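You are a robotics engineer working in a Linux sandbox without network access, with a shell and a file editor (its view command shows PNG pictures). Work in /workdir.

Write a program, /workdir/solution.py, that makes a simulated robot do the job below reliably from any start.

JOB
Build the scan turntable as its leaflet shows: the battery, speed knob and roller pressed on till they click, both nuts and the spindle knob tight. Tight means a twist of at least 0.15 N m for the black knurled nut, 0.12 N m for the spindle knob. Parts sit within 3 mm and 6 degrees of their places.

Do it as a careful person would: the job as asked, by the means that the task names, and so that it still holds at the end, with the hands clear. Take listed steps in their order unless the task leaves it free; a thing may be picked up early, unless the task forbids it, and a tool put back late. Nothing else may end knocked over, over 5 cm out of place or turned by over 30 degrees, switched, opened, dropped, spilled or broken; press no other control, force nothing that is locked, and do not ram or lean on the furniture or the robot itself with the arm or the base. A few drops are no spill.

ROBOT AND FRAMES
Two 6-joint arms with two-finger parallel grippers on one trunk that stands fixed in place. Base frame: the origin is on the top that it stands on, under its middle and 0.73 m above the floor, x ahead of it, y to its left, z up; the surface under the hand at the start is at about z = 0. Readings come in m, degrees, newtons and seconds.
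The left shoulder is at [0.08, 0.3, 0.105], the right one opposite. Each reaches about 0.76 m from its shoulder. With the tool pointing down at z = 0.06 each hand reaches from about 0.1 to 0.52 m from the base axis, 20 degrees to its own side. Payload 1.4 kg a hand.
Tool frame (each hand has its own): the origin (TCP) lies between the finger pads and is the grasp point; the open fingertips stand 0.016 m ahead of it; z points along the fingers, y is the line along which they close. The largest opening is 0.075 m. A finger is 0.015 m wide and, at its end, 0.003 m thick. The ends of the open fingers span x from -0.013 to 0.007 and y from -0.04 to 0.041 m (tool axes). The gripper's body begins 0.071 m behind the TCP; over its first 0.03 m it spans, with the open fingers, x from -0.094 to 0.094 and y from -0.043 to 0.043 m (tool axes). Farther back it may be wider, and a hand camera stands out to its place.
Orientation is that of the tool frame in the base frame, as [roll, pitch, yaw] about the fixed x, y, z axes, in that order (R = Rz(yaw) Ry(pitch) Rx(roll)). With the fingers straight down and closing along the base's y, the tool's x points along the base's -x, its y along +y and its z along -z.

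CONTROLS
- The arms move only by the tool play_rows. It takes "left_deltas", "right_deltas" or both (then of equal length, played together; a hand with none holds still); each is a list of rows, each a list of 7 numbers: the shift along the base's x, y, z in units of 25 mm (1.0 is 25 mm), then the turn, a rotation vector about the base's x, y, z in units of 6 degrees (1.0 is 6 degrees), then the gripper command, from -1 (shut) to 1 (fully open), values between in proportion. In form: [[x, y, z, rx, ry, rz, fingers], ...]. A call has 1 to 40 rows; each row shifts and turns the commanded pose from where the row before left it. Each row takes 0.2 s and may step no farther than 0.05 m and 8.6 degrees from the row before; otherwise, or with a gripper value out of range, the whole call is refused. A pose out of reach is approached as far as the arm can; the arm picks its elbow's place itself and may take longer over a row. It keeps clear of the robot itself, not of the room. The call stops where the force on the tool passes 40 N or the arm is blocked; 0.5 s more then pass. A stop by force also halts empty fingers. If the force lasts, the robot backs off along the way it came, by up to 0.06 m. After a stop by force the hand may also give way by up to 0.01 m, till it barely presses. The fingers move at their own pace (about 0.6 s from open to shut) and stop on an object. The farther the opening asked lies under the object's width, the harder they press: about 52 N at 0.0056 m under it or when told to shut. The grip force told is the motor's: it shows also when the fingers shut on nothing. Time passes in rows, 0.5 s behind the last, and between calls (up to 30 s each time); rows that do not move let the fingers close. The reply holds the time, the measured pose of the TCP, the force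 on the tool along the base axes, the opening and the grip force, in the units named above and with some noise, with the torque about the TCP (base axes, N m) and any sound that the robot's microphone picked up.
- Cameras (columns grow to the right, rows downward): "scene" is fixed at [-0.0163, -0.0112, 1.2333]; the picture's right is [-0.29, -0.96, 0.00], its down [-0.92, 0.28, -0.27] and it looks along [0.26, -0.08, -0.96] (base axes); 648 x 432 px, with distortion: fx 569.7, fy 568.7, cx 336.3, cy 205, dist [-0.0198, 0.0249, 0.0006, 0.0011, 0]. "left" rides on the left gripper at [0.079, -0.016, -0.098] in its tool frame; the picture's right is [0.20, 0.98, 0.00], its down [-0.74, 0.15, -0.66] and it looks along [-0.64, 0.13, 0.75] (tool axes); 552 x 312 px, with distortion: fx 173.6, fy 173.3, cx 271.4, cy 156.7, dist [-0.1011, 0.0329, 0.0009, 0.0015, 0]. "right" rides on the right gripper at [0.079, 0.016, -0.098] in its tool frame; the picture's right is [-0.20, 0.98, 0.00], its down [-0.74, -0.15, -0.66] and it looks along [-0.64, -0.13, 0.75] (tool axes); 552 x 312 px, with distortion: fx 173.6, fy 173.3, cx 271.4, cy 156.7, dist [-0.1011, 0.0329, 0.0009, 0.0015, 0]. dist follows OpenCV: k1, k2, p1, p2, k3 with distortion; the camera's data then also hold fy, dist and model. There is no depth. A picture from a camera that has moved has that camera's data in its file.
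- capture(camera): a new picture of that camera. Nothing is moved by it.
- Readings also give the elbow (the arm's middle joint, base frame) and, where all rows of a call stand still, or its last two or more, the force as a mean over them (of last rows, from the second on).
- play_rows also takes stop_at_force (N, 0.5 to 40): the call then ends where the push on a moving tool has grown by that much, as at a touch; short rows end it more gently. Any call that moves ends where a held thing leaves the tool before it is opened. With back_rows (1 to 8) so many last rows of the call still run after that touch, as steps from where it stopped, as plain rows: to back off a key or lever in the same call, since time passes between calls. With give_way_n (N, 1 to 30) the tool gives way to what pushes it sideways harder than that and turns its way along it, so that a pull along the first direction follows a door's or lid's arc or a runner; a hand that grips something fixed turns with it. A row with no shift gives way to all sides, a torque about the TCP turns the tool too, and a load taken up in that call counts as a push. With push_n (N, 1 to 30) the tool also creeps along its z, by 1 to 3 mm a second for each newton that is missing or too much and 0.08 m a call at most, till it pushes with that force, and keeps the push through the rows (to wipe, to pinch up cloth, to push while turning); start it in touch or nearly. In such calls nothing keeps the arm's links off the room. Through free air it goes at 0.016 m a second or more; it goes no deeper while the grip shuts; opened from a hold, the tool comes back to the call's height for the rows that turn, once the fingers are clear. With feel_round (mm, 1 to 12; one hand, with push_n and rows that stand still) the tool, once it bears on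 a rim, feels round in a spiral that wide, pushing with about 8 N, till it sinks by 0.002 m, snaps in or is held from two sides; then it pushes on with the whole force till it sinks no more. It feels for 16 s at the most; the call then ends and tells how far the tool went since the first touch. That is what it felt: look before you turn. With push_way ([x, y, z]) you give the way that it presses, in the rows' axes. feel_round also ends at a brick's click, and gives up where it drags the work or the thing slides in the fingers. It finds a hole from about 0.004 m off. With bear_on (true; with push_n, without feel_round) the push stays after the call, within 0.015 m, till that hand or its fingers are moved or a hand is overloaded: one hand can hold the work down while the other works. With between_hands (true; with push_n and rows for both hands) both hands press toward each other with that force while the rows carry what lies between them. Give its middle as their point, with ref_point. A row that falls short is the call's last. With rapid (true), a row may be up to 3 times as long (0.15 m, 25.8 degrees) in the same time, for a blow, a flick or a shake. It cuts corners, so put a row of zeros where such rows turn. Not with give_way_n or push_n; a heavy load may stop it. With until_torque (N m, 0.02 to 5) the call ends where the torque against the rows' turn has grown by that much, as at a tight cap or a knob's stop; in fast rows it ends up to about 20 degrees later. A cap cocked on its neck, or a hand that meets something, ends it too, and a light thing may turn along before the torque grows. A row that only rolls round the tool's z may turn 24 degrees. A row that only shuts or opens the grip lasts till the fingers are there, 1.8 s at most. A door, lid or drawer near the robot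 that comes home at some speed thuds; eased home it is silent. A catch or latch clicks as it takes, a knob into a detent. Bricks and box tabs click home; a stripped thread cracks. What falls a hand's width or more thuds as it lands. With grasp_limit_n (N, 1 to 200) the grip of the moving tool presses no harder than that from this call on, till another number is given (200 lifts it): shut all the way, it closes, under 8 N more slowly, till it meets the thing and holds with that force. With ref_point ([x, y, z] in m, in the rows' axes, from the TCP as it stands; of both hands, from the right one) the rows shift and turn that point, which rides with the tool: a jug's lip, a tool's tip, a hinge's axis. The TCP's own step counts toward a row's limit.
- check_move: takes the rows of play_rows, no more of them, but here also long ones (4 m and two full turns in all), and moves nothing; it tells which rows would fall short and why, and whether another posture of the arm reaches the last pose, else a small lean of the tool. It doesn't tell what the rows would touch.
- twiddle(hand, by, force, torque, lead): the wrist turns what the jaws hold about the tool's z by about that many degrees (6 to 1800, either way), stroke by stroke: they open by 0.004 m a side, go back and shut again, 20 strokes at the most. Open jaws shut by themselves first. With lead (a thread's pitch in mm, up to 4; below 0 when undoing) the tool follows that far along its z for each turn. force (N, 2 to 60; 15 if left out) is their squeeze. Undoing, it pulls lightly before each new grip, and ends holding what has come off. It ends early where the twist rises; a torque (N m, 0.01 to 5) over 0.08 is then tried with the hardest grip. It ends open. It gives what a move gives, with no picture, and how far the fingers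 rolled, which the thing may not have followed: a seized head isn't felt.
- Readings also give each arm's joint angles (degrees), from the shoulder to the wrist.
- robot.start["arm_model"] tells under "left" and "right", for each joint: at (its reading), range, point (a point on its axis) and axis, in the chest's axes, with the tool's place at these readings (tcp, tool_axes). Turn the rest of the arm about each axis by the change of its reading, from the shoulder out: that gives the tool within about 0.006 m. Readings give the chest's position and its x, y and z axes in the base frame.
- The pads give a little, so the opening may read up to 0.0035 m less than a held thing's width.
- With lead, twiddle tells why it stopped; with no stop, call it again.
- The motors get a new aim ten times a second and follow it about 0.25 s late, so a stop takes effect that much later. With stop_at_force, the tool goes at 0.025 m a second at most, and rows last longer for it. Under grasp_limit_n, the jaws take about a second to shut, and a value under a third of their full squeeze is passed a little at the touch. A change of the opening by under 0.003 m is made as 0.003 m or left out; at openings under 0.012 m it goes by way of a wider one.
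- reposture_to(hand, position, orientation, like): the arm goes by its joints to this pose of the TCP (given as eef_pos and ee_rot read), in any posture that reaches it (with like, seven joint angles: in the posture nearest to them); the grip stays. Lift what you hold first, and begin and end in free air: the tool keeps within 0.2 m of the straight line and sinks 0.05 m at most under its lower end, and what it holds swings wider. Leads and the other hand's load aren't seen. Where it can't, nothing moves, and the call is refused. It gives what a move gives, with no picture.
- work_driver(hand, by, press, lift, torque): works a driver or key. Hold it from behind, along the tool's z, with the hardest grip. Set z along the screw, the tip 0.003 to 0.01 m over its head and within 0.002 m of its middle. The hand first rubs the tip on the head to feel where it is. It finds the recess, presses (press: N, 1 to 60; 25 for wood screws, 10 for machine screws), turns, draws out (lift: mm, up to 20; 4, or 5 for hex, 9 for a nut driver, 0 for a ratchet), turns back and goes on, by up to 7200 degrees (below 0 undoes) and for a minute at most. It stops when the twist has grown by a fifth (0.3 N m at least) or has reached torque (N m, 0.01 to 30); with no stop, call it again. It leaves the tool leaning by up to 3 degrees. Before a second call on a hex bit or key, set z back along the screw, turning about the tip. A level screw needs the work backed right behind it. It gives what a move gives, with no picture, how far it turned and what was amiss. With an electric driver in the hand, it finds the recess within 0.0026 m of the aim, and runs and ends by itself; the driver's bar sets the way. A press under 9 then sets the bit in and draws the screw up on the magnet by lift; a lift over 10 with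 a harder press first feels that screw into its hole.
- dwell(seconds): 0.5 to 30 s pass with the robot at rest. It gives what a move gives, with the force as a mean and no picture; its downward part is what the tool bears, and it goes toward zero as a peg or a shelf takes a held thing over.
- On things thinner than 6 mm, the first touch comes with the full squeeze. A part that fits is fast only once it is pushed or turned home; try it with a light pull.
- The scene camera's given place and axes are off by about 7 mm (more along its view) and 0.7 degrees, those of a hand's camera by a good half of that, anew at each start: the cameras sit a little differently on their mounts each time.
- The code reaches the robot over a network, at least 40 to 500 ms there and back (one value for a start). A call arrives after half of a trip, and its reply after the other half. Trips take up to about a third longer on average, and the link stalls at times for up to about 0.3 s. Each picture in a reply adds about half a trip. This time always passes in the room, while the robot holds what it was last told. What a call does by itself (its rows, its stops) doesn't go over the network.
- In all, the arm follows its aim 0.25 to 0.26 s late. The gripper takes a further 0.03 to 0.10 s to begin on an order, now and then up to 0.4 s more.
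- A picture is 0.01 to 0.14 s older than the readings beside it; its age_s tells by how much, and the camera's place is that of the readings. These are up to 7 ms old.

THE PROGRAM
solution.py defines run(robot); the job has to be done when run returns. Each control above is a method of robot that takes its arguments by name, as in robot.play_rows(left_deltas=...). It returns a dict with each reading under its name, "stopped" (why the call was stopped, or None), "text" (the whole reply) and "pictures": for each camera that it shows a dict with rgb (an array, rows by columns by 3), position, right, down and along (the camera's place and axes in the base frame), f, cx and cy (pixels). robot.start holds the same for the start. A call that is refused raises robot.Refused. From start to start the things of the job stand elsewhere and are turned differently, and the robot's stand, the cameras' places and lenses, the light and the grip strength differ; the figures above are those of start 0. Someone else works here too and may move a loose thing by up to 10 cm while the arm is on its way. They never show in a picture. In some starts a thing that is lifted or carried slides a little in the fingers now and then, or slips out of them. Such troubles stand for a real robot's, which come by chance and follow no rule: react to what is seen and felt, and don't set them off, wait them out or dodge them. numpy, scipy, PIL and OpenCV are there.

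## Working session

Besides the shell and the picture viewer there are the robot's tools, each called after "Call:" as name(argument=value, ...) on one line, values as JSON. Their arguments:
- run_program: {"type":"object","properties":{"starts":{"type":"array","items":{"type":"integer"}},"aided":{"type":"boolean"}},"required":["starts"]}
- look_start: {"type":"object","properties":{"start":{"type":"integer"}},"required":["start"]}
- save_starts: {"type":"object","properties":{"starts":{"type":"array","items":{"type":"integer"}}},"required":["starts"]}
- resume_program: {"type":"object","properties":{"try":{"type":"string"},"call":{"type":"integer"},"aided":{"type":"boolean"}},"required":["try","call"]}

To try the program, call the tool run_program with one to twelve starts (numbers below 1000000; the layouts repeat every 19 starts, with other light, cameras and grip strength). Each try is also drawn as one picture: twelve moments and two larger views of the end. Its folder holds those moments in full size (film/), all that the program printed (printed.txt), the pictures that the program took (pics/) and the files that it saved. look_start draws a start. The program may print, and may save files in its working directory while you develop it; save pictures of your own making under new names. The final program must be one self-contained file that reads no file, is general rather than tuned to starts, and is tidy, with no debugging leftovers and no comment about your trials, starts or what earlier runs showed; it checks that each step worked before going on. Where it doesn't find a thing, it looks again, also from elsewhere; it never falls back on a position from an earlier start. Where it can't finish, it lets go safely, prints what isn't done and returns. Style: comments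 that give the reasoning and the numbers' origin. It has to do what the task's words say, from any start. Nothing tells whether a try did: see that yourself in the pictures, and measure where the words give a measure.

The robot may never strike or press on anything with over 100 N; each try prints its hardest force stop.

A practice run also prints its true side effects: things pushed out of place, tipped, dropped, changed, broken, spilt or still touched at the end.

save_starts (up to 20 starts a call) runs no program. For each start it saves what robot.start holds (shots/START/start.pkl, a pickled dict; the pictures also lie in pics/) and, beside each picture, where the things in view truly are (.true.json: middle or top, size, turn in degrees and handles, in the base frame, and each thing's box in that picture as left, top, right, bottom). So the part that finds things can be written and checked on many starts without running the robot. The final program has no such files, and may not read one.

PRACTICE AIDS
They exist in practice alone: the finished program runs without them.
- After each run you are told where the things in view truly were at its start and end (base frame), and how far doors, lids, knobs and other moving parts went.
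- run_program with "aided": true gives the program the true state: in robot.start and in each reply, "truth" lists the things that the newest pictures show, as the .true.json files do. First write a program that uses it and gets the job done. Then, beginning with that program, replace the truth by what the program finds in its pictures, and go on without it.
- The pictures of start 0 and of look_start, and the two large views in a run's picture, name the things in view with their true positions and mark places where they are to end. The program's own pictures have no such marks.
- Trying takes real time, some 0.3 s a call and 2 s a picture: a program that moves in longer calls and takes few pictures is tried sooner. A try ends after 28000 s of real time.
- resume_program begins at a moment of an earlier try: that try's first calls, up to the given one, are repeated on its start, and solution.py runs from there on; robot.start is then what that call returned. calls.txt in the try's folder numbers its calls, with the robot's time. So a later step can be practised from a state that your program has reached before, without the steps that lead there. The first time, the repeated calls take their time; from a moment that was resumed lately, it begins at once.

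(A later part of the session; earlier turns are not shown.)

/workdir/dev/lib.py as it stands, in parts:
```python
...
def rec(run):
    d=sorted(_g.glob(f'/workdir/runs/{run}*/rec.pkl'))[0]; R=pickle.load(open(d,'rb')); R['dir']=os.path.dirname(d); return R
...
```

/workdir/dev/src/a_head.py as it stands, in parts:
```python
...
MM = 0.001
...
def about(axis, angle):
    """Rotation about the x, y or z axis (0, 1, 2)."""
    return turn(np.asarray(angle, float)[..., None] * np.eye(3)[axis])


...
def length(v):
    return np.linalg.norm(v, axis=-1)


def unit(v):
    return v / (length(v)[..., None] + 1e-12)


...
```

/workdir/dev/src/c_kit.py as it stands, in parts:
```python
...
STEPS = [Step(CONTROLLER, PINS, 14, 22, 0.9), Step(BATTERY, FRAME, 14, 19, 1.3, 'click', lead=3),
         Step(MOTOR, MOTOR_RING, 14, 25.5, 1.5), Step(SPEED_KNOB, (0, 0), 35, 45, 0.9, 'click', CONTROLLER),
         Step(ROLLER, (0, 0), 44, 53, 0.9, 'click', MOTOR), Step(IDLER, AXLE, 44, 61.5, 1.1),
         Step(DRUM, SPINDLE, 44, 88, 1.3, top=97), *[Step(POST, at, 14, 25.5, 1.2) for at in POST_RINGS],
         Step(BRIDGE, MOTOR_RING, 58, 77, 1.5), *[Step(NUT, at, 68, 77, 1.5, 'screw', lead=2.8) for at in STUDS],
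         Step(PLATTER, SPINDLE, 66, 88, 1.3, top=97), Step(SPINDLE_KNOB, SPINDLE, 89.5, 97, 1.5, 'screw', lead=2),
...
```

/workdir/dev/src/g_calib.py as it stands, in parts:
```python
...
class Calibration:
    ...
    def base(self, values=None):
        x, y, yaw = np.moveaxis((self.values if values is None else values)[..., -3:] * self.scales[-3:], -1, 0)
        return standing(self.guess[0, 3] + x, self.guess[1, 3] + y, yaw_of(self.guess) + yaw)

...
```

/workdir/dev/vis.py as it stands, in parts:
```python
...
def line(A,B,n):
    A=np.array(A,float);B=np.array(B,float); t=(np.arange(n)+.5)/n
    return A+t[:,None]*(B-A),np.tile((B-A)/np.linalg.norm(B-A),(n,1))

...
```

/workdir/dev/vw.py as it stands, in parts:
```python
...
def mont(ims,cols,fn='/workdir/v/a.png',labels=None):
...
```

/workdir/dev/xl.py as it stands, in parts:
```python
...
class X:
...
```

View /workdir/v/a.png

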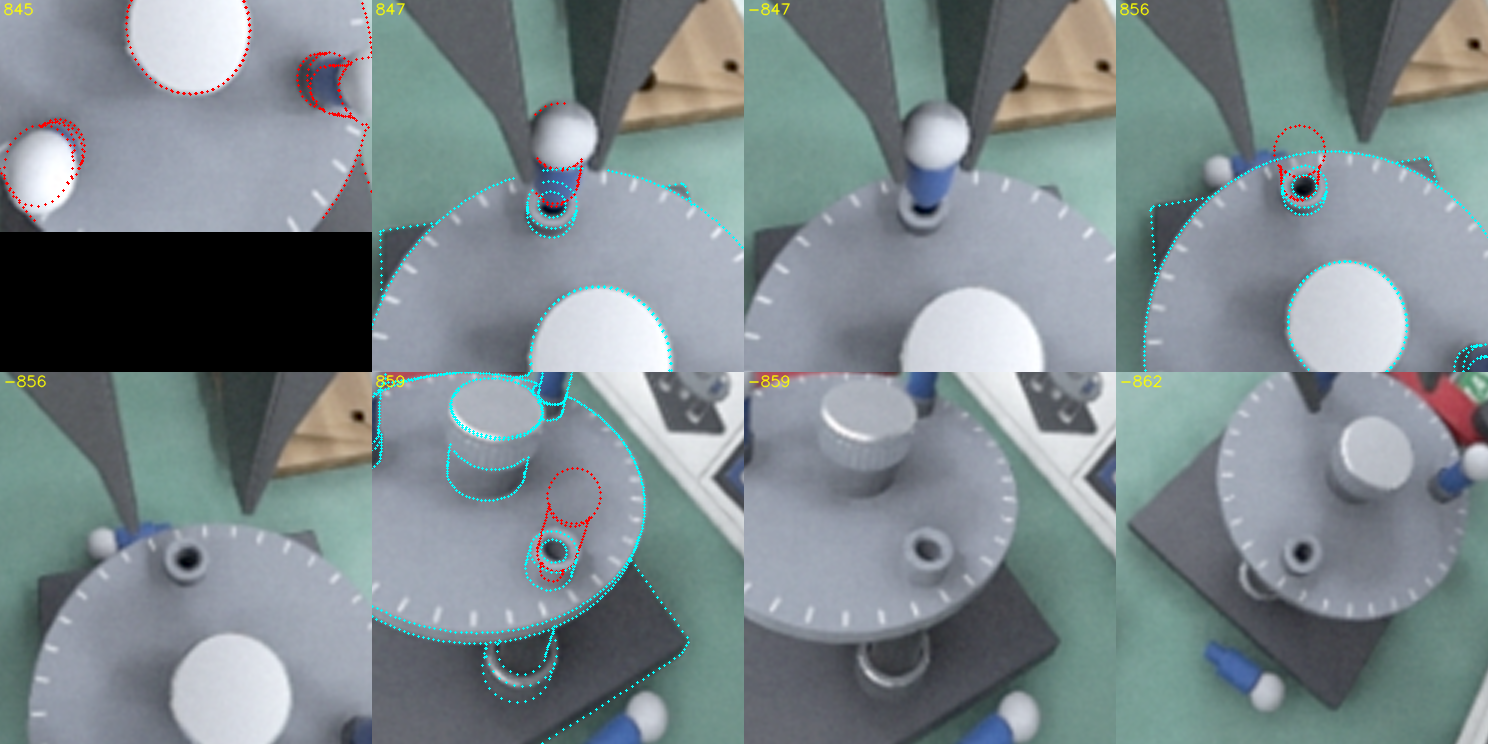

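```bash
cd /workdir/dev; cat > t74.py <<'EOF'
from lib import *
import collections
D=collections.defaultdict(list); S={s.kind.name:s for s in STEPS}
for run in sys.argv[1:]:
    R=rec(run); kind=None; last=None; rims=[]
    for n in R['notes']+[dict(tag='move',kind=None)]:
        if n['tag']=='move':
            if kind and last is not None: D[kind].append((last-S[kind].seat)*1e3)
            kind=n['kind']; last=None
        if n['tag'] in('sink','press'): last=n['h']
        if n['tag']=='peck' and n['depth']<S[kind].rim: last=n['h']
for k,v in D.items(): print(k[-8:],'way %.1f'%((S[k].rim-S[k].seat)*1e3),np.round(np.sort(v),1).tolist())
EOF
python t74.py $(cd ../runs; ls -d 031_*); cat t59.py
```

```text
ntroller way 8.0 [-2.1, -1.6, -1.5, -1.5, -1.3, -1.1, -1.0, -0.6, -0.5, -0.4, 0.1, 0.3]
battery way 5.0 [-6.2, -5.8, -5.0, -4.6, -4.6, -4.3, -3.6, -3.5, -3.2, -2.7, -1.6]
motor way 11.5 [-5.3, -4.6, -2.9, -2.3, -2.2, -1.9, -1.7, -1.6, -1.4, -0.6, -0.4]
eed knob way 10.0 [-5.2, -3.3, -3.2, -3.1, -3.0, -3.0, -2.7, -1.8, -1.4, -1.4, 10.1, 10.6]
roller way 9.0 [-6.2, -6.1, -5.7, -4.8, -4.5, -4.0, -3.9, -3.2, -2.2, -1.8]
idler way 17.5 [-2.2, -1.4, -1.4, -1.4, -1.0, -1.0, -0.5, -0.5, 0.0, 1.2]
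drum way 44.0 [-1.5, -1.1, -0.9, -0.9, -0.6, -0.5, -0.4, -0.4, -0.3, -0.2]
all post way 11.5 [-3.4, -3.2, -2.9, -2.6, -2.5, -2.5, -2.3, -2.0, -1.8, -1.7, -1.6, -1.6, -1.5, -1.4, -1.4, -1.4, -1.4, -1.4, -1.2, -1.2, -1.2, -1.1, -1.1, -0.9, -0.4, -0.3, 0.2, 0.6]
bridge way 19.0 [-1.3, -1.3, -1.0, -0.9, -0.4, 0.1, 0.4, 0.5, 0.7]
nut way 9.0 [5.3, 5.6, 5.8, 5.8, 5.9, 5.9, 5.9, 5.9, 6.0, 6.0, 6.1, 6.1, 6.2, 6.2, 6.2, 6.2, 6.3]
platter way 22.0 [-1.4, -1.0, -0.2, -0.2, -0.1, 0.1, 0.1]
dle knob way 7.5 [3.7, 5.3, 5.4, 5.5, 5.5, 5.7, 5.8]
rker peg way 9.5 [-4.2, -4.1, -4.1, -3.8, -3.1, -3.0, -2.3, -2.3, -1.7, -1.7, -1.5, -1.4, -1.3, -1.2, -0.6, -0.4, -0.3, 5.2]
"""per insertion: peck heights (reckoned) and the last sink, with the true foot height afterwards"""
from lib import *
exec(open('y1.py').readline()); np.set_printoptions(precision=1)
kind=sys.argv[1]
for run in sys.argv[2:]:
    R=rec(run); on=False; o=''
    for n in R['notes']:
        if n['tag']=='move':
            if o: print(o)
            on=kind in n['kind']; o='%s %d %s t%.0f:'%(run[2:3]+run[9:],n['call'],n['arm'][0],180-np.degrees(lean_of(n['grip']))) if on else ''; last=None
        if not on or len(o)>330: continue
        if n['tag']=='peck': o+=' %.0f,%.0f@%.1f(%.0f)'%(*(n['at']*1e3),n['F'][2])
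        if n['tag'] in('sink','press') and n.get('rocks',0) in(0,3): o+=' %s%.1f(%.0f)'%(n['tag'][0],n['at'][2]*1e3,n['F'][2])
        if n['tag']=='inspect':
            t=[t for t in R['log'][n['call']-1][2].get('truth',[]) if kind in TNAME.get(t['name'],BASE if 0 else PEG).name and length(np.array(t['centre'][:2])-n['pose'][:2,3])<.01]
            o+=' T%s'%[x['foot_top_z'][0] for x in t]
    if o: print(o)
```

```bash
cd /workdir/dev; python sh.py 031_start23 331 420 move held peck sink press setback | cut -c1-150 | head -50;  python sh.py 031_start28 115 190 move held peck sink press setback | cut -c1-150 | head -40; python sh.py 031_start32 124 200 move held peck sink press setback | cut -c1-150 | head -40
```

```text
334 move speed knob left 1.3 None tilt 12 [462.5 135.1  -1.4]
343 held 0.88/0.88 [457.2 135.5   9.4] lean 0.8 d [-1.   1.1 -0.6] [-0.1 -0.1  0. ] w 18.7
347 held 0.79/0.79 [370.3  40.3  50.3] lean 0.7 d [-0.2  0.3  0.4] [-0. -0.  0.] w 18.7
348 peck [0. 0.] [-1.8  0.4 46.9] h 46.8 [ 2.8 -1.5  0.3]
349 peck [0. 0.] [ 0.4 -1.3 50.2] h 50.2 [1.3 0.1 1. ]
350 peck [0.  0.1] [ 0.1  0.9 42. ] h 42.0 [ 0.6 -0.9  4.2]
351 peck [ 1.  -0.8] [ 0.5 -0.6 43.3] h 44.8 [0.2 0.7 3.1]
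352 peck [ 1.6 -1. ] [ 1.9 -2.5 43.6] h 45.6 [ 0.2 -0.4  5.7]
353 peck [ 1.5 -0.8] [ 1.4 -1.1 44. ] h 45.8 [ 2.1 -1.8  6.1]
354 peck [ 1.  -0.4] [-0.1  0.1 42.5] h 43.9 [ 0.9 -0.2  3.8]
355 peck [ 1.5 -0.8] [ 1.7 -2.  43.8] h 45.5 [0.1 0.9 4.4]
356 peck [ 1.4 -0.6] [ 1.4 -1.6 43.7] h 45.3 [ 1.  -1.4  7.9]
357 peck [ 1.5 -0.2] [ 0.3 -0.2 42.6] h 44.1 [ 1.2 -1.7  4.1]
360 held 0.76/0.76 [463.8 136.4  24.1] lean 0.4 d [-0.   0.   0.1] [-0. -0.  0.] w 18.7
364 held 0.72/0.72 [371.2  42.2  51.2] lean 0.5 d [-0.2  0.3  0.3] [-0. -0. -0.] w 18.7
365 peck [0. 0.] [-0.9 -0.4 48.9] h 48.9 [1.1 0.1 1.4]
366 peck [-0.1  0. ] [-0.  -1.3 43.1] h 43.1 [-0.3  0.3  5.5]
367 peck [ 1.  -0.6] [ 0.8 -1.8 43.8] h 45.0 [-0.4  0.   5.9]
368 peck [ 0.9 -0.3] [ 0.  -0.5 43. ] h 44.3 [ 2.6 -0.7  7.3]
369 peck [ 1.3 -0.5] [ 0.9 -1.6 44.2] h 45.8 [ 1.7 -0.6  7. ]
370 peck [ 1.2 -0.4] [ 0.8 -1.5 44. ] h 45.4 [-0.8  0.3  5.8]
371 peck [ 1.2 -0.3] [ 1.2 -1.1 44.1] h 45.4 [ 1.2 -0.3  7.2]
372 peck [0.9 0.1] [ 1.  -0.1 43. ] h 44.3 [ 2.9 -0.1  8.6]
373 peck [ 2.2 -1. ] [ 2.1 -0.9 43.8] h 45.1 [0.7 0.4 6.5]
374 peck [-0.2  0.6] [-0.5  0.5 38.4] h 39.7 [-0.1  0.4  0.4]
375 sink [-0.3  0.2 35.3] h 36.7 up 8.7 [ 0.5 -0.5  8.8] 0
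376 press [-2.1  0.2 32.3] h 33.6 up 33.3 [-0.2  1.2 14.2] True
383 move roller left 1.8 None tilt 10 [226.8 196.7  -1.3]
391 held 1.00/1.00 [225.1 196.4  14.9] lean 0.1 d [-0.7  0.9 -0. ] [-0.1 -0.1  0. ] w 14.8
395 held 1.00/1.00 [405.3 -17.1  64. ] lean 0.3 d [-0.3 -0.   0.1] [0. 0. 0.] w 14.8
396 peck [0. 0.] [-1.1  1.3 55.6] h 55.6 [ 0.5 -0.3  1. ]
397 peck [-0.  -0.1] [-1.3  1.  44.5] h 44.5 [ 3.3 -0.3  6.1]
398 sink [-2.1  1.7 43.6] h 43.7 up 14.5 [3.  2.1 9.8] 0
399 press [ 1.2  1.1 39.5] h 39.5 up 49.9 [-0.1 -0.4 14.7] True
406 move idler left 1.8 None tilt 18 [536.  241.7  -0.9]
414 held 0.90/0.90 [533.4 241.9  11.6] lean 0.6 d [-0.4  1.  -0.2] [ 0.1 -0.1 -0.1] w 42.4
418 held 0.72/0.72 [406.5 -47.7  71.4] lean 0.4 d [-0.2  0.1  0.1] [ 0.1  0.  -0. ] w 42.4
419 peck [0. 0.] [-0.   0.3 64.5] h 64.5 [ 1.9 -1.8 -0.3]
420 peck [-0.1 -0.1] [ 0.   0.4 44.5] h 44.5 [ 2.2 -2.2 -0.5]
118 move speed knob left 1.1 None tilt 12 [489.9 253.   -0. ]
127 held 0.95/0.95 [486.6 251.2  10.4] lean 0.6 d [-0.2  0.3  0.2] [-0.  -0.1 -0. ] w 18.3
131 held 0.90/0.90 [360.9  87.2  52.9] lean 0.4 d [-0.3  0.2  0.3] [-0. -0.  0.] w 18.3
132 peck [0. 0.] [-0.4 -1.4 50.7] h 50.7 [0.9 0.1 1.3]
133 peck [-0.  -0.1] [-0.5 -0.9 42.6] h 42.6 [ 1.4 -0.3  6.6]
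134 peck [ 1.3 -0.5] [ 0.4 -0.8 42.6] h 44.2 [0.7 0.7 7.8]
135 peck [ 1.8 -0.6] [ 0.9 -1.4 43.2] h 45.4 [0.5 0.5 6.5]
136 peck [ 1.8 -0.4] [ 2.9 -0.5 43.6] h 45.7 [ 0.5 -0.8  9.1]
137 peck [ 1.5 -0.1] [ 0.9  0.3 42.4] h 44.3 [0.1 0.9 6.3]
138 peck [ 1.9 -0.6] [ 1.2 -0.1 42.8] h 44.9 [-0.2  0.9  7.3]
139 peck [ 2.2 -1.1] [ 2.8 -1.3 43.8] h 45.9 [ 2.4 -0.4  8.7]
140 peck [ 1.9 -0.4] [ 2.4 -0.9 43.8] h 45.8 [ 1.8 -0.2  9. ]
143 held 0.97/0.97 [489.7 254.8  22. ] lean 0.5 d [-0.2  0.1  0.2] [-0.  -0.1 -0. ] w 18.3
147 held 0.92/0.92 [360.8  86.5  54.1] lean 0.1 d [-0.2  0.2  0.2] [-0. -0. -0.] w 18.3
148 peck [0. 0.] [ 0.1 -0.9 51.3] h 51.3 [-0.2 -0.1  0.8]
149 peck [-0.1 -0.1] [-0.8 -1.1 43. ] h 43.0 [1.9 1.3 7.7]
150 peck [ 1.  -0.4] [ 0.7 -0.4 42.8] h 44.1 [1.5 1.3 7.6]
151 peck [ 1.7 -0.7] [ 0.7 -1.4 43.2] h 45.1 [1.  0.9 8.9]
152 peck [ 1.7 -0.5] [ 1.6 -0.6 43.4] h 45.2 [ 0.  -0.1  8.4]
153 peck [ 1.8 -0.6] [ 1.2 -1.1 43.5] h 45.3 [1.8 0.4 9.7]
154 peck [0.6 0.4] [ 0.3  0.8 42.1] h 43.8 [ 0.4 -0.5  7.1]
155 peck [ 2.5 -0.8] [ 3.6 -1.5 44.1] h 46.0 [ 1.4 -0.7 10.1]
156 peck [ 2.2 -0.5] [ 2.  -0.6 44. ] h 45.7 [ 2.  -1.  10.1]
157 peck [0.1 0.2] [-0.8  0.1 41. ] h 42.6 [ 1.9 -1.   1.1]
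158 peck [1.2 0.3] [ 1.8 -0.6 43.9] h 45.5 [ 2.2 -0.3 10. ]
159 peck [0.9 0.3] [ 1.   0.2 44.1] h 45.7 [ 2.1 -0.4  9.7]
160 peck [ 3.7 -0.1] [ 3.8  0.  44.1] h 45.6 [ 0.8 -0.3  8.8]
161 peck [ 0.4 -1.6] [-0.8 -0.2 42.7] h 44.1 [ 2.4 -0.3  8.6]
162 peck [ 2.6 -1.7] [ 4.4 -2.1 43.8] h 45.3 [ 2.2 -0.4  9.3]
163 peck [ 2.6 -1.7] [ 2.7 -1.4 44. ] h 45.5 [ 0.9 -0.4  9.5]
164 peck [ 0.4 -1.6] [ 1.1 -1.6 44.1] h 45.6 [ 1.1 -0.8  9.5]
165 setback the speed knob does not go into its place
168 held 0.96/0.96 [488.8 254.1  21.7] lean 0.3 d [-0.1 -0.  -0. ] [ 0.  -0.1 -0. ] w 18.3
180 move speed knob left 1.8 None tilt 12 [489.1 253.6   0. ]
189 held 1.00/1.00 [487.2 253.9  11.2] lean 0.7 d [-0.3 -0.2  0. ] [ 0.2 -0.1 -0. ] w 18.7
127 move speed knob left 1.2 None tilt 12 [235.6  40.9  -0.5]
135 held 0.93/0.93 [235.2  39.7  13.5] lean 0.4 d [-0.6  0.7 -0.1] [-0.1 -0.1  0. ] w 18.3
139 held 0.75/0.74 [351.9  30.2  47.7] lean 0.8 d [-0.2  0.2  0.2] [-0. -0. -0.] w 18.3
140 peck [0. 0.] [ 0.3  1.8 47.1] h 47.0 [ 1.2 -1.2  0.8]
141 peck [-0.  0.] [-1.2 -0.  42.1] h 42.1 [ 1.2 -0.1  1.9]
142 peck [ 1.1 -0.8] [-1.6 -0.5 42.4] h 44.1 [ 0.5 -0.2  2.5]
143 peck [ 1.5 -1.3] [ 2.  -4.2 43.4] h 45.9 [-0.2  0.3  2.2]
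144 peck [ 1.3 -1. ] [ 1.2 -2.1 43.8] h 46.0 [-0.6 -0.6  1.6]
145 peck [ 1.2 -0.7] [ 0.1 -1.7 43.5] h 45.4 [ 1.6 -2.   4.4]
146 peck [ 1.3 -0.7] [ 0.7 -2.3 43.6] h 45.4 [-0.1  0.3  3.6]
147 peck [ 1.2 -0.7] [ 0.6 -0.7 44.5] h 46.2 [-0.8  0.7  0.7]
148 peck [ 1.6 -0.7] [ 0.7 -1.  42.9] h 44.5 [0.  0.5 0.4]
151 held 0.90/0.90 [236.3  38.9  22.5] lean 0.3 d [-0.1  0.1  0.1] [-0.1 -0.1  0. ] w 18.3
155 held 0.83/0.79 [351.2  31.2  50.9] lean 0.7 d [-0.3  0.2  0.2] [-0. -0.  0.] w 18.3
156 peck [0. 0.] [-1.   1.2 46.1] h 46.1 [ 3.  -1.8  1.4]
157 peck [0. 0.] [-0.5 -2.6 52.8] h 52.8 [ 0.3 -0.8  0.8]
158 peck [0. 0.] [-1.2 -0.1 48.4] h 48.4 [-1.4  2.1 -0.7]
159 peck [-0.1 -0.1] [ 0.3  1.5 44. ] h 44.0 [ 2.5 -1.5  7.1]
160 peck [ 0.4 -0.4] [ 0.8 -0.8 44. ] h 44.8 [ 1.5 -0.3  6.7]
161 peck [ 0.1 -0.2] [ 0.1 -0.3 43. ] h 43.8 [ 0.1 -0.7  2.6]
162 peck [ 1.1 -0.9] [ 1.3 -1.7 43.7] h 45.0 [-1.1  1.   5. ]
163 peck [ 1.1 -0.2] [ 1.4 -1.1 43.9] h 45.2 [ 1.4 -0.5  6.2]
164 peck [ 0.6 -0.1] [ 0.1 -0.3 43.1] h 44.3 [ 0.  -0.7  2.7]
165 peck [1.1 0. ] [-0.1 -0.5 43. ] h 44.4 [ 1.3 -0.8  4.8]
166 peck [ 1.6 -0.2] [ 1.5  0.7 43.8] h 45.2 [ 1.7 -0.9  6.5]
167 peck [ 2.6 -1.7] [ 2.9 -1.7 43.9] h 45.3 [0.6 0.6 5.4]
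168 peck [ 1.5 -1.3] [ 0.4 -0.2 44.1] h 45.5 [1.2 0.  4.9]
169 peck [ 1.3 -2.2] [ 2.  -2.6 43.7] h 45.0 [-0.5  0.6  5.2]
170 peck [ 1.8 -0.6] [ 2.7 -2.5 44. ] h 45.3 [ 0.7 -0.7  4.9]
171 peck [-0.7  0. ] [-0.8 -0.2 42.5] h 43.8 [ 0.9 -1.7  4.5]
172 peck [ 1.9 -0.5] [ 1.3 -0.7 43.5] h 44.9 [0.7 0.  6.5]
173 peck [-0.7 -3. ] [ 0.2 -1.6 43.2] h 44.6 [ 0.  -0.7  3.4]
174 peck [-0.7 -3. ] [-1.  -3.2 43.7] h 45.1 [0.  0.1 5.8]
175 setback the speed knob does not go into its place
178 held 0.78/0.78 [235.5  40.9  21. ] lean 0.2 d [-0.1  0.1  0.1] [-0. -0. -0.] w 18.3
190 move speed knob left 1.8 None tilt 12 [236.8  39.    0. ]
200 held 0.76/0.75 [235.5  38.5  12.7] lean 0.4 d [ 1.4  1.2 -0.8] [-0.1  0.1 -0. ] w 18.3
```

```bash
cd /workdir/dev; cat > t75.py <<'EOF'
"""rest height over the rim against the distance from where the part went in"""
from lib import *
import collections
D=collections.defaultdict(list); S={s.kind.name:s for s in STEPS}; H=collections.defaultdict(list); N=collections.defaultdict(list)
for run in sys.argv[1:]:
    R=rec(run); kind=None; P=[]
    for n in R['notes']+[dict(tag='move',kind=None)]:
        if n['tag'] in('move','held','setback'):
            if kind and P and n['tag']=='move':
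                s=S[kind]; hole=P[-1]['at']; H[kind].append(hole*1e3); N[kind].append(len(P))
                for p in P[:-1]: D[kind].append((length(p['at'][:2]-hole[:2])*1e3,(p['at'][2]-s.rim)*1e3,p['F'][2]))
            P=[]
            if n['tag']=='move': kind=n['kind']
        if n['tag']=='peck' and n['depth']<S[kind].rim: P.append(n)
tiles=[]
for k in S:
    im=np.full((260,330,3),255,np.uint8); X=lambda d:int(20+d*35); Y=lambda h:int(70-h*30)
    for d in range(9): cv2.line(im,(X(d),0),(X(d),260),(220,220,220))
    for h in range(-6,3): cv2.line(im,(0,Y(h)),(330,Y(h)),(220,220,220) if h else (120,120,120))
    for d,h,F in D[k]: cv2.circle(im,(X(d),Y(h)),3,(255,0,0) if F>3 else (0,0,255),-1)
    cv2.putText(im,k,(120,250),0,.6,(0,0,0)); tiles.append(im)
    h=np.array(H[k]); print(k[-8:],'n',N[k],'hole mean',h.mean(0),'sd',h.std(0),'entry h-rim',np.round(np.sort(h[:,2]-S[k].rim*1e3),1)[[0,len(h)//2,-2,-1]])
mont(tiles,5)
EOF
python t75.py $(cd ../runs; ls -d 031_* 027_*)
```

```text
ntroller n [2, 1, 1, 2, 3, 2, 1, 1, 1, 1, 2, 1, 1, 1, 1, 1] hole mean [-0.05 -0.1  13.94] sd [0.72 0.55 1.38] entry h-rim [-10.   -8.4  -6.   -3.9]
battery n [2, 2, 2, 2, 3, 2, 3, 7, 2, 4, 2, 2, 2, 4] hole mean [ 0.41 -0.21 13.02] sd [1.91 0.71 1.31] entry h-rim [-7.9 -5.9 -4.9 -2.4]
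motor n [4, 5, 1, 1, 1, 1, 1, 8, 2, 2, 1, 3, 1, 1] hole mean [ 1.9  -0.58 15.46] sd [1.84 1.33 3.13] entry h-rim [-14.3 -10.6  -5.2  -3.7]
eed knob n [1, 3, 1, 1, 1, 9, 2, 1, 1, 1, 1, 1, 1] hole mean [-0.43 -0.12 37.2 ] sd [1.04 0.71 1.95] entry h-rim [-9.8 -8.6 -4.1 -3.9]
roller n [2, 1, 1, 1, 1, 1, 1, 1, 1, 1, 2, 2, 15] hole mean [-0.28 -0.02 44.92] sd [1.2  0.82 1.73] entry h-rim [-10.1  -8.8  -4.7  -4.6]
idler n [1, 1, 1, 1, 1, 1, 1, 4, 1, 2, 1, 1, 1] hole mean [ 0.35  0.14 49.06] sd [0.93 0.64 3.67] entry h-rim [-17.5 -13.3  -8.6  -5.8]
drum n [1, 1, 1, 1, 1, 1, 1, 1, 1, 1, 1, 1, 1] hole mean [ 0.01 -0.07 76.42] sd [0.6  0.76 3.85] entry h-rim [-22.2 -11.2  -7.6  -6.3]
all post n [1, 2, 1, 1, 3, 1, 9, 2, 1, 1, 1, 7, 1, 1, 1, 8, 1, 1, 1, 1, 1, 2, 1, 1, 1, 1, 1, 1, 1, 1, 1, 1, 1, 1, 1, 2, 1] hole mean [ 0.01 -0.32 17.1 ] sd [1.02 1.54 2.07] entry h-rim [-12.8  -8.3  -4.2  -4.1]
bridge n [2, 1, 2, 1, 1, 1, 1, 1, 1, 1, 1, 1] hole mean [ 0.15  0.01 64.45] sd [0.6  0.57 4.5 ] entry h-rim [-18.  -11.6  -7.5  -4.9]
nut n [2, 2, 3, 2, 4, 2, 5, 2, 2, 2, 4, 2, 2, 2, 2, 2, 2, 4, 2, 3, 2, 2] hole mean [ 0.43 -0.1  73.34] sd [0.93 0.9  0.41] entry h-rim [-4.3 -3.7 -2.9 -2.8]
platter n [1, 1, 1, 1, 1, 1, 1, 1, 1, 1] hole mean [-0.42 -0.55 79.11] sd [0.59 1.09 1.93] entry h-rim [-12.7  -8.2  -6.8  -6.8]
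dle knob n [5, 2, 2, 2, 2, 3, 2] hole mean [-0.55  0.15 94.35] sd [1.84 1.11 1.4 ] entry h-rim [-5.  -2.5 -1.4 -0.5]
rker peg n [1, 4, 1, 1, 4, 1, 3, 1, 1, 1, 1, 1, 1, 1, 1, 1, 1, 1, 1, 1, 4, 1, 1] hole mean [ 0.91 -0.2  72.61] sd [1.07 1.3  2.32] entry h-rim [-12.8  -9.   -4.6  -4.2]
```

View /workdir/v/a.png

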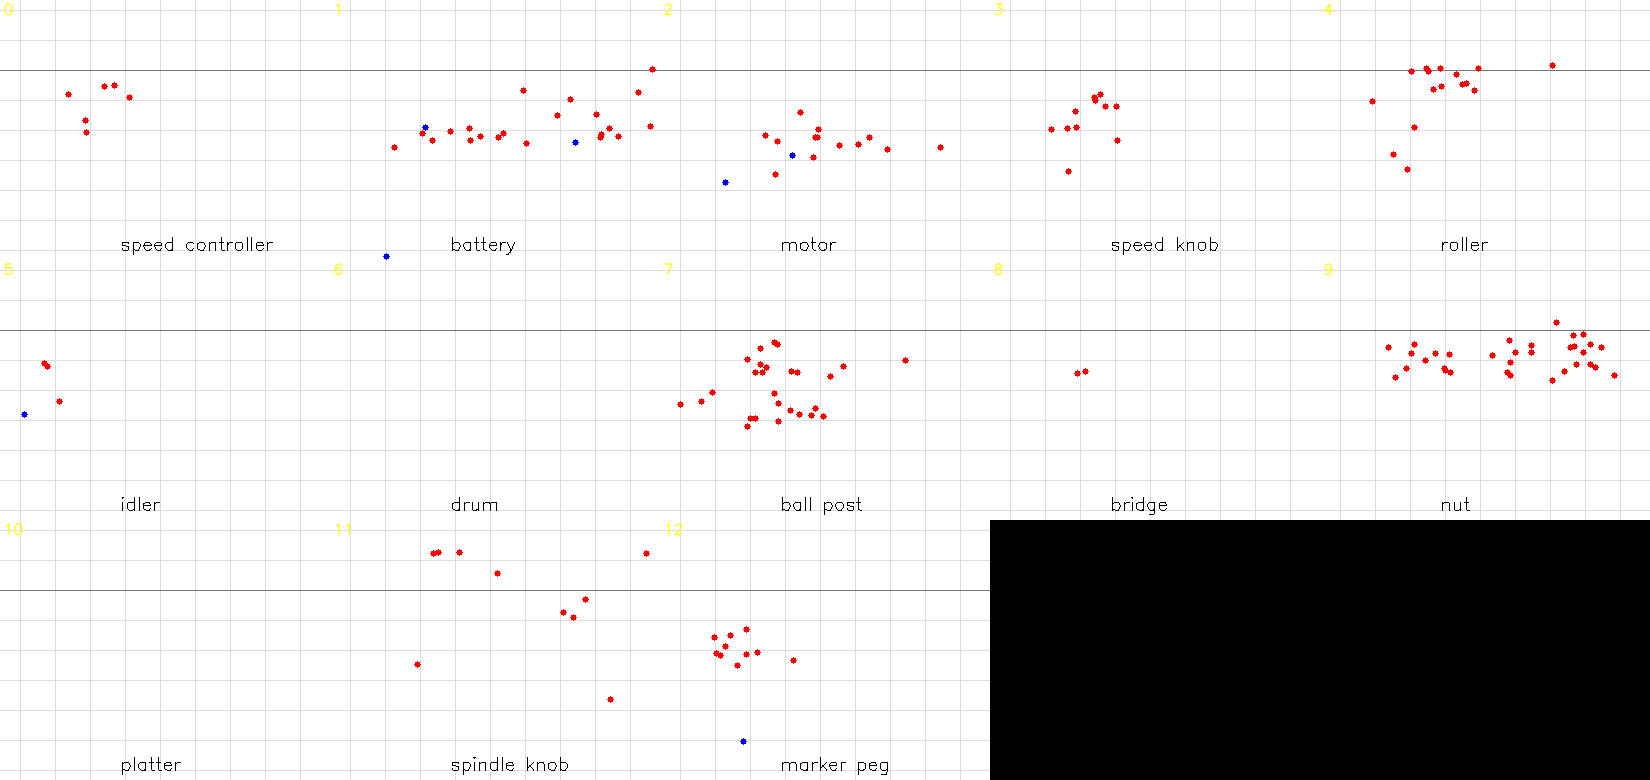

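```bash
cd /workdir/dev; cat > t76.py <<'EOF'
from lib import *
np.set_printoptions(precision=1)
S={s.kind.name:s for s in STEPS}
RIM={'speed controller':21.3,'battery':17,'motor':23.3,'speed knob':44,'roller':52.7,'idler':60.3,'ball post':23.6,'bridge':75.6,'nut':76.2,'spindle knob':97,'marker peg':79.5,'drum':87,'platter':87}
def chances(E,spots,play): return 0.9/(1+(length(spots[...,None,:]+E[:,:2])/play)**4)
for run in sys.argv[1:]:
    R=rec(run); kind=None; P=[]
    for n in R['notes']+[dict(tag='move',kind=None)]:
        if n['tag'] in('move','held','setback'):
            if kind and len(P)>=4 and not S[kind].lead:
                s=S[kind]; rng=np.random.default_rng(0); d=rng.normal(size=(3000,4))*rng.choice([1,1,1,2.2],(3000,1))
                sight=unit(base[:3,:3].T@(held['cam'][:3,3]-held['pose'][:3,3])); sight=about(2,-turn_)@sight
                E=d[:,:3]*np.array([.5,.5,.7])*MM+1.0*MM*d[:,3:]*sight; odds=np.full(3000,1/3000); o=''
                for p in P[:8]:
                    at=p['at']; below=RIM[kind]*MM-at[2]-E[:,2]; near=chances(E,at[:2],s.play+1*MM)*.6
                    like=(1-near)*np.exp(-.5*(below/(.45*MM))**2)+near*.3*((below>0)&(below<3.5*MM))+.02
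                    odds=odds*(1-chances(E,at[:2],s.play))*like; odds/=odds.sum()
                    sp=-rng.choice(E[:,:2],200,p=odds); b=sp[np.argmax(chances(E,sp,s.play+.3*MM)@odds)]
                    o+=' %.1f,%.1f@%.1f>(%.1f,%.1f)'%(*(at[:2]*1e3),at[2]*1e3-RIM[kind],*(b*1e3))
                print(run[-2:],kind[-5:],len(P),'end',P[-1]['at'][:2]*1e3,'%.1f'%(P[-1]['at'][2]*1e3-RIM[kind]),'sight',sight,o)
            P=[]
            if n['tag']=='move': kind=n['kind']; turn_=n['turn']
            if n['tag']=='held': held=n
        if n['tag']=='base': base=n['pose']
        if n['tag']=='peck' and n['depth']<S[kind].rim: P.append(n)
EOF
python t76.py $(cd ../runs; ls -d 031_* 027_*)
```

```text
t0 motor 4 end [-0.9 -2.7] -6.4 sight [-0.5 -0.3  0.8]  2.8,0.7@4.7>(-0.3,-0.0) -0.2,0.7@4.7>(-2.1,-0.6) -0.9,0.2@4.9>(-2.0,-1.3) -0.9,-2.7@-6.4>(-2.1,-0.6)
t0 r peg 4 end [-0.3 -1.4] -6.1 sight [0.6 0.1 0.8]  1.0,-1.2@0.1>(-0.0,0.2) 0.3,-0.5@-0.2>(-0.4,0.2) 0.0,-3.2@-3.1>(-0.4,0.2) -0.3,-1.4@-6.1>(-0.4,0.2)Traceback (most recent call last):
  File "/workdir/dev/t76.py", line 22, in <module>
    if n['tag']=='move': kind=n['kind']; turn_=n['turn']
                                               ~^^^^^^^^
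KeyError: 'turn'
```

```bash
cd /workdir/dev; python t76.py $(cd ../runs; ls -d 031_*)
```

```text
20 oller 8 end [3.5 1.6] -2.8 sight [ 0.6 -0.3  0.7]  0.2,-0.1@-2.1>(-0.7,0.3) 1.6,-0.1@-2.9>(-1.3,0.5) 2.5,0.5@-2.6>(-1.8,0.8) 1.7,1.2@-2.0>(-1.8,0.8) 2.4,0.7@-2.9>(-1.9,0.9) 1.8,2.0@-4.3>(-1.7,0.9) -0.2,0.9@-2.5>(-2.2,0.9) 3.5,1.6@-2.8>(-2.2,0.9)
20  post 7 end [0.3 1.5] -4.8 sight [-0.3 -0.2  0.9]  0.2,-0.8@1.3>(-0.3,0.1) -0.4,-1.2@1.5>(-0.3,0.4) -0.3,-0.4@0.9>(0.3,0.9) -0.3,0.8@-0.2>(0.5,1.0) 2.7,0.0@1.4>(-0.2,1.0) 0.2,1.5@-0.6>(-0.6,1.0) 0.3,1.5@-4.8>(-1.1,0.8)Traceback (most recent call last):
  File "/workdir/dev/t76.py", line 22, in <module>
    if n['tag']=='move': kind=n['kind']; turn_=n['turn']
                                               ~^^^^^^^^
KeyError: 'turn'
```

```bash
cd /workdir/dev; sed -i "s/turn_=n\['turn'\]/turn_=n.get('turn',0)/" t76.py; python t76.py $(cd ../runs; ls -d 031_*);  python sh.py 031_start20 150 215 move held peck sink press setback | cut -c1-150 | head -44
```

```text
20 oller 8 end [3.5 1.6] -2.8 sight [ 0.6 -0.3  0.7]  0.2,-0.1@-2.1>(-0.7,0.3) 1.6,-0.1@-2.9>(-1.3,0.5) 2.5,0.5@-2.6>(-1.8,0.8) 1.7,1.2@-2.0>(-1.8,0.8) 2.4,0.7@-2.9>(-1.9,0.9) 1.8,2.0@-4.3>(-1.7,0.9) -0.2,0.9@-2.5>(-2.2,0.9) 3.5,1.6@-2.8>(-2.2,0.9)
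20  post 7 end [0.3 1.5] -4.8 sight [-0.3 -0.2  0.9]  0.2,-0.8@1.3>(-0.3,0.1) -0.4,-1.2@1.5>(-0.3,0.4) -0.3,-0.4@0.9>(0.3,0.9) -0.3,0.8@-0.2>(0.5,1.0) 2.7,0.0@1.4>(-0.2,1.0) 0.2,1.5@-0.6>(-0.6,1.0) 0.3,1.5@-4.8>(-1.1,0.8)
23  knob 8 end [ 0.3 -0.2] -1.4 sight [ 0.6 -0.4  0.7]  0.1,0.9@-2.0>(-0.3,-0.0) 0.5,-0.6@-0.7>(-0.8,0.4) 1.9,-2.5@-0.4>(-0.7,0.4) 1.4,-1.1@0.0>(-0.7,0.3) -0.1,0.1@-1.5>(-1.0,0.5) 1.7,-2.0@-0.2>(-0.9,0.5) 1.4,-1.6@-0.3>(-1.1,0.6) 0.3,-0.2@-1.4>(-1.0,0.5)
23  knob 9 end [-0.5  0.5] -5.6 sight [ 0.6 -0.4  0.7]  -0.0,-1.3@-0.9>(-0.4,0.3) 0.8,-1.8@-0.2>(-0.3,0.3) 0.0,-0.5@-1.0>(-0.6,0.6) 0.9,-1.6@0.2>(-0.5,0.6) 0.8,-1.5@-0.0>(-0.5,0.6) 1.2,-1.1@0.1>(-0.6,0.6) 1.0,-0.1@-1.0>(-0.8,0.6) 2.1,-0.9@-0.2>(-0.8,0.6)
23  post 8 end [-0.9  2.9] -5.5 sight [ 0.  -0.4  0.9]  0.5,-3.4@0.9>(-0.0,-0.1) 1.9,-0.9@0.7>(-0.1,-0.1) 0.3,-1.2@0.4>(-0.2,0.2) -0.4,0.8@0.5>(-0.2,-0.0) -0.0,0.7@0.5>(-0.4,-0.4) 0.6,-0.1@0.5>(-1.4,-0.0) 0.3,-0.0@0.5>(-1.4,-0.0) -0.9,2.9@-5.5>(-1.3,-0.1)
28  knob 8 end [ 2.4 -0.9] -0.2 sight [-0.7  0.3  0.7]  -0.5,-0.9@-1.4>(0.4,-0.1) 0.4,-0.8@-1.4>(0.7,0.1) 0.9,-1.4@-0.8>(0.5,0.2) 2.9,-0.5@-0.4>(0.1,0.4) 0.9,0.3@-1.6>(-0.5,0.5) 1.2,-0.1@-1.2>(-0.6,0.8) 2.8,-1.3@-0.2>(-0.5,0.5) 2.4,-0.9@-0.2>(-0.5,0.5)
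28  knob 16 end [ 1.1 -1.6] 0.1 sight [-0.7  0.3  0.7]  -0.8,-1.1@-1.0>(0.3,-0.1) 0.7,-0.4@-1.2>(0.1,0.2) 0.7,-1.4@-0.8>(-0.1,0.5) 1.6,-0.6@-0.6>(-0.3,0.5) 1.2,-1.1@-0.5>(-0.5,0.6) 0.3,0.8@-1.9>(-0.7,0.4) 3.6,-1.5@0.1>(-0.7,0.4) 2.0,-0.6@-0.0>(-0.7,0.4)
28 r peg 8 end [1.  1.3] -0.0 sight [ 0.6 -0.3  0.7]  0.0,0.1@-0.2>(-0.0,-0.0) 0.4,1.0@0.0>(-0.1,-0.4) 1.7,2.1@0.1>(-0.0,-0.3) 1.4,0.3@-0.0>(-0.7,-0.1) 2.1,1.9@0.1>(-0.6,-0.1) 1.5,0.4@-0.0>(-1.0,0.2) 2.3,1.4@-0.2>(-1.0,0.2) 1.0,1.3@-0.0>(-1.1,0.1)
29 motor 8 end [ 6.8 -1.2] -12.0 sight [-0.7  0.2  0.7]  -0.5,-0.1@-0.4>(0.5,-0.1) 0.9,-0.5@-0.5>(-0.4,0.3) 2.4,-0.0@-0.3>(-0.8,0.5) 2.9,-1.0@-0.1>(-1.0,0.7) 1.8,-1.8@-0.3>(-1.3,0.8) 3.7,-2.0@-0.7>(-1.3,0.8) 3.1,-1.8@-0.7>(-1.1,0.8) 6.8,-1.2@-12.0>(-1.3,0.8)
29 idler 4 end [ 1.4 -0.6] -7.4 sight [-0.5  0.6  0.6]  1.9,-1.0@0.1>(-0.2,0.2) 2.1,-0.8@-0.0>(-0.2,0.2) 1.3,-0.5@-1.6>(-0.2,0.2) 1.4,-0.6@-7.4>(-0.3,0.2)
32  knob 8 end [ 0.7 -1. ] -1.1 sight [ 0.6 -0.4  0.7]  -1.2,-0.0@-1.9>(-0.1,0.2) -1.6,-0.5@-1.6>(-0.3,0.5) 2.0,-4.2@-0.6>(-0.2,0.4) 1.2,-2.1@-0.2>(-0.2,0.3) 0.1,-1.7@-0.5>(-0.2,0.4) 0.7,-2.3@-0.4>(-0.2,0.4) 0.6,-0.7@0.5>(-0.5,0.6) 0.7,-1.0@-1.1>(-0.5,0.6)
32  knob 16 end [-1.  -3.2] -0.3 sight [ 0.6 -0.4  0.7]  0.3,1.5@-0.0>(0.0,-0.2) 0.8,-0.8@0.0>(-0.4,0.0) 0.1,-0.3@-1.0>(-0.7,0.3) 1.3,-1.7@-0.3>(-0.9,0.4) 1.4,-1.1@-0.1>(-0.9,0.4) 0.1,-0.3@-0.9>(-1.0,0.6) -0.1,-0.5@-1.0>(-1.3,0.8) 1.5,0.7@-0.2>(-1.3,0.8)
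34 oller 8 end [-0.3 -0.5] -3.3 sight [-0.1 -0.1  1. ]  -4.0,0.1@-2.7>(-0.0,0.2) -2.0,-0.3@-2.7>(0.2,0.2) -1.3,0.2@-3.1>(0.3,0.2) 0.4,0.6@-3.3>(0.4,-0.6) 0.9,-1.1@-3.0>(0.0,1.1) 0.2,-0.5@-3.3>(0.0,1.9) 0.7,-0.7@-3.4>(0.1,1.7) -0.3,-0.5@-3.3>(0.0,1.9)
35 r peg 4 end [ 0.6 -2.1] -8.9 sight [-0.3 -0.7  0.7]  0.9,-1.1@0.4>(-0.2,0.1) 0.6,-0.2@0.7>(-0.5,-0.2) 0.4,-0.6@0.5>(-0.6,-0.0) 0.6,-2.1@-8.9>(-0.6,-0.0)
37 oller 8 end [-0.6  0.1] -0.4 sight [-0.6 -0.4  0.7]  -0.2,-0.7@0.2>(0.1,0.3) 0.2,-0.3@-0.0>(0.2,0.6) 0.4,-0.4@-0.0>(0.2,0.8) -0.4,1.0@-0.1>(1.4,1.0) 0.4,0.7@-0.5>(-1.5,-0.5) 1.9,-0.1@-0.5>(-1.6,-0.3) -2.9,0.1@-2.9>(-1.6,-0.3) -0.6,0.1@-0.4>(-1.7,-0.6)
37 oller 15 end [-2.6 -0.8] -7.2 sight [-0.6 -0.4  0.7]  0.3,-1.3@-0.3>(0.1,0.3) 1.0,-1.5@-0.1>(-0.0,0.2) -1.7,-0.6@-0.7>(0.3,0.4) 0.9,-1.4@-0.2>(0.2,0.6) 0.7,-0.1@0.1>(-0.1,0.5) 1.4,-0.5@0.4>(-0.3,0.5) -0.0,0.5@0.4>(-0.9,-0.1) -0.3,0.1@0.3>(-1.5,-0.5)
150 held 0.98/0.98 [289.7 122.8  15.7] lean 0.3 d [ 0.5 -0.3  0.4] [ 0.  -0.1  0. ] w 14.8
154 held 0.88/0.88 [403.7 -34.6  58.7] lean 0.7 d [ 0.2 -0.2  0.2] [ 0. -0. -0.] w 14.8
155 peck [0. 0.] [-0.1 -0.7 57.4] h 57.4 [2.3 1.5 0. ]
156 peck [-0.  -0.1] [ 0.2 -0.1 50.6] h 50.5 [3.9 3.6 4.3]
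157 peck [1.2 0.9] [ 1.6 -0.1 49.8] h 51.3 [-0.2  0.5  6.5]
158 peck [1.5 1.4] [ 2.5  0.5 50.1] h 52.5 [1.8 1.7 8. ]
159 peck [1.4 1.5] [ 1.7  1.2 50.7] h 53.3 [2.  1.9 5. ]
160 peck [2.1 1.9] [ 2.4  0.7 49.8] h 52.4 [ 1.7 -0.2  6.6]
161 peck [2.1 2.3] [ 1.8  2.  48.4] h 51.1 [0.9 1.5 6.5]
162 peck [0.4 1.4] [-0.2  0.9 50.2] h 53.0 [3.  3.4 2.8]
163 peck [2.7 1.8] [ 3.5  1.6 49.9] h 52.7 [2.6 1.5 7.5]
166 held 0.93/0.93 [288.5 125.1  24.5] lean 0.3 d [ 0.2 -0.1  0. ] [ 0. -0.  0.] w 14.8
170 held 0.90/0.90 [404.6 -35.4  59.3] lean 0.9 d [ 0.1 -0.1  0.1] [ 0. -0. -0.] w 14.8
171 peck [0. 0.] [-0.9  0.4 57.8] h 57.7 [3.2 2.2 0.2]
172 peck [-0. -0.] [ 1.5  1.5 48.4] h 48.4 [1.7 1.3 4.1]
173 press [-1.   3.4 40.1] h 40.0 up 34.5 [ 0.5  1.8 12.5] False
174 press [-1.   4.5 37.9] h 37.8 up 53.2 [ 0.7  0.6 20.8] True
181 move idler left 2.1 None tilt 24 [501.1 320.1   0. ]
189 held 0.92/0.92 [494.9 320.2  10.1] lean 0.8 d [-0.5  0.4 -0.6] [ 0.3 -0.  -0.2] w 42.6
193 held 0.76/0.76 [399.6 -65.8  70.2] lean 0.2 d [ 0.2 -0.3 -0.2] [ 0.2 -0.1 -0.1] w 42.6
194 peck [0. 0.] [ 1.7  0.8 68.5] h 68.6 [-2.1  1.4 -1.9]
195 peck [-0. -0.] [ 0.7  0.6 46.5] h 46.5 [ 1.3 -0.5  1. ]
196 sink [ 1.1  0.3 41.8] h 41.8 up 15.6 [-0.7  1.1  7. ] 0
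203 move drum right 1.2 None tilt 12 [153.8 -32.8   0. ]
211 held 0.90/0.90 [153.7 -34.6  13.9] lean 0.4 d [-0.3 -0.7  0.6] [-0.   0.2 -0.1] w 30.6
215 held 0.77/0.78 [ 398.9 -116.6  105.3] lean 0.6 d [-0.3 -0.1  0.2] [ 0.  0. -0.] w 30.6
```

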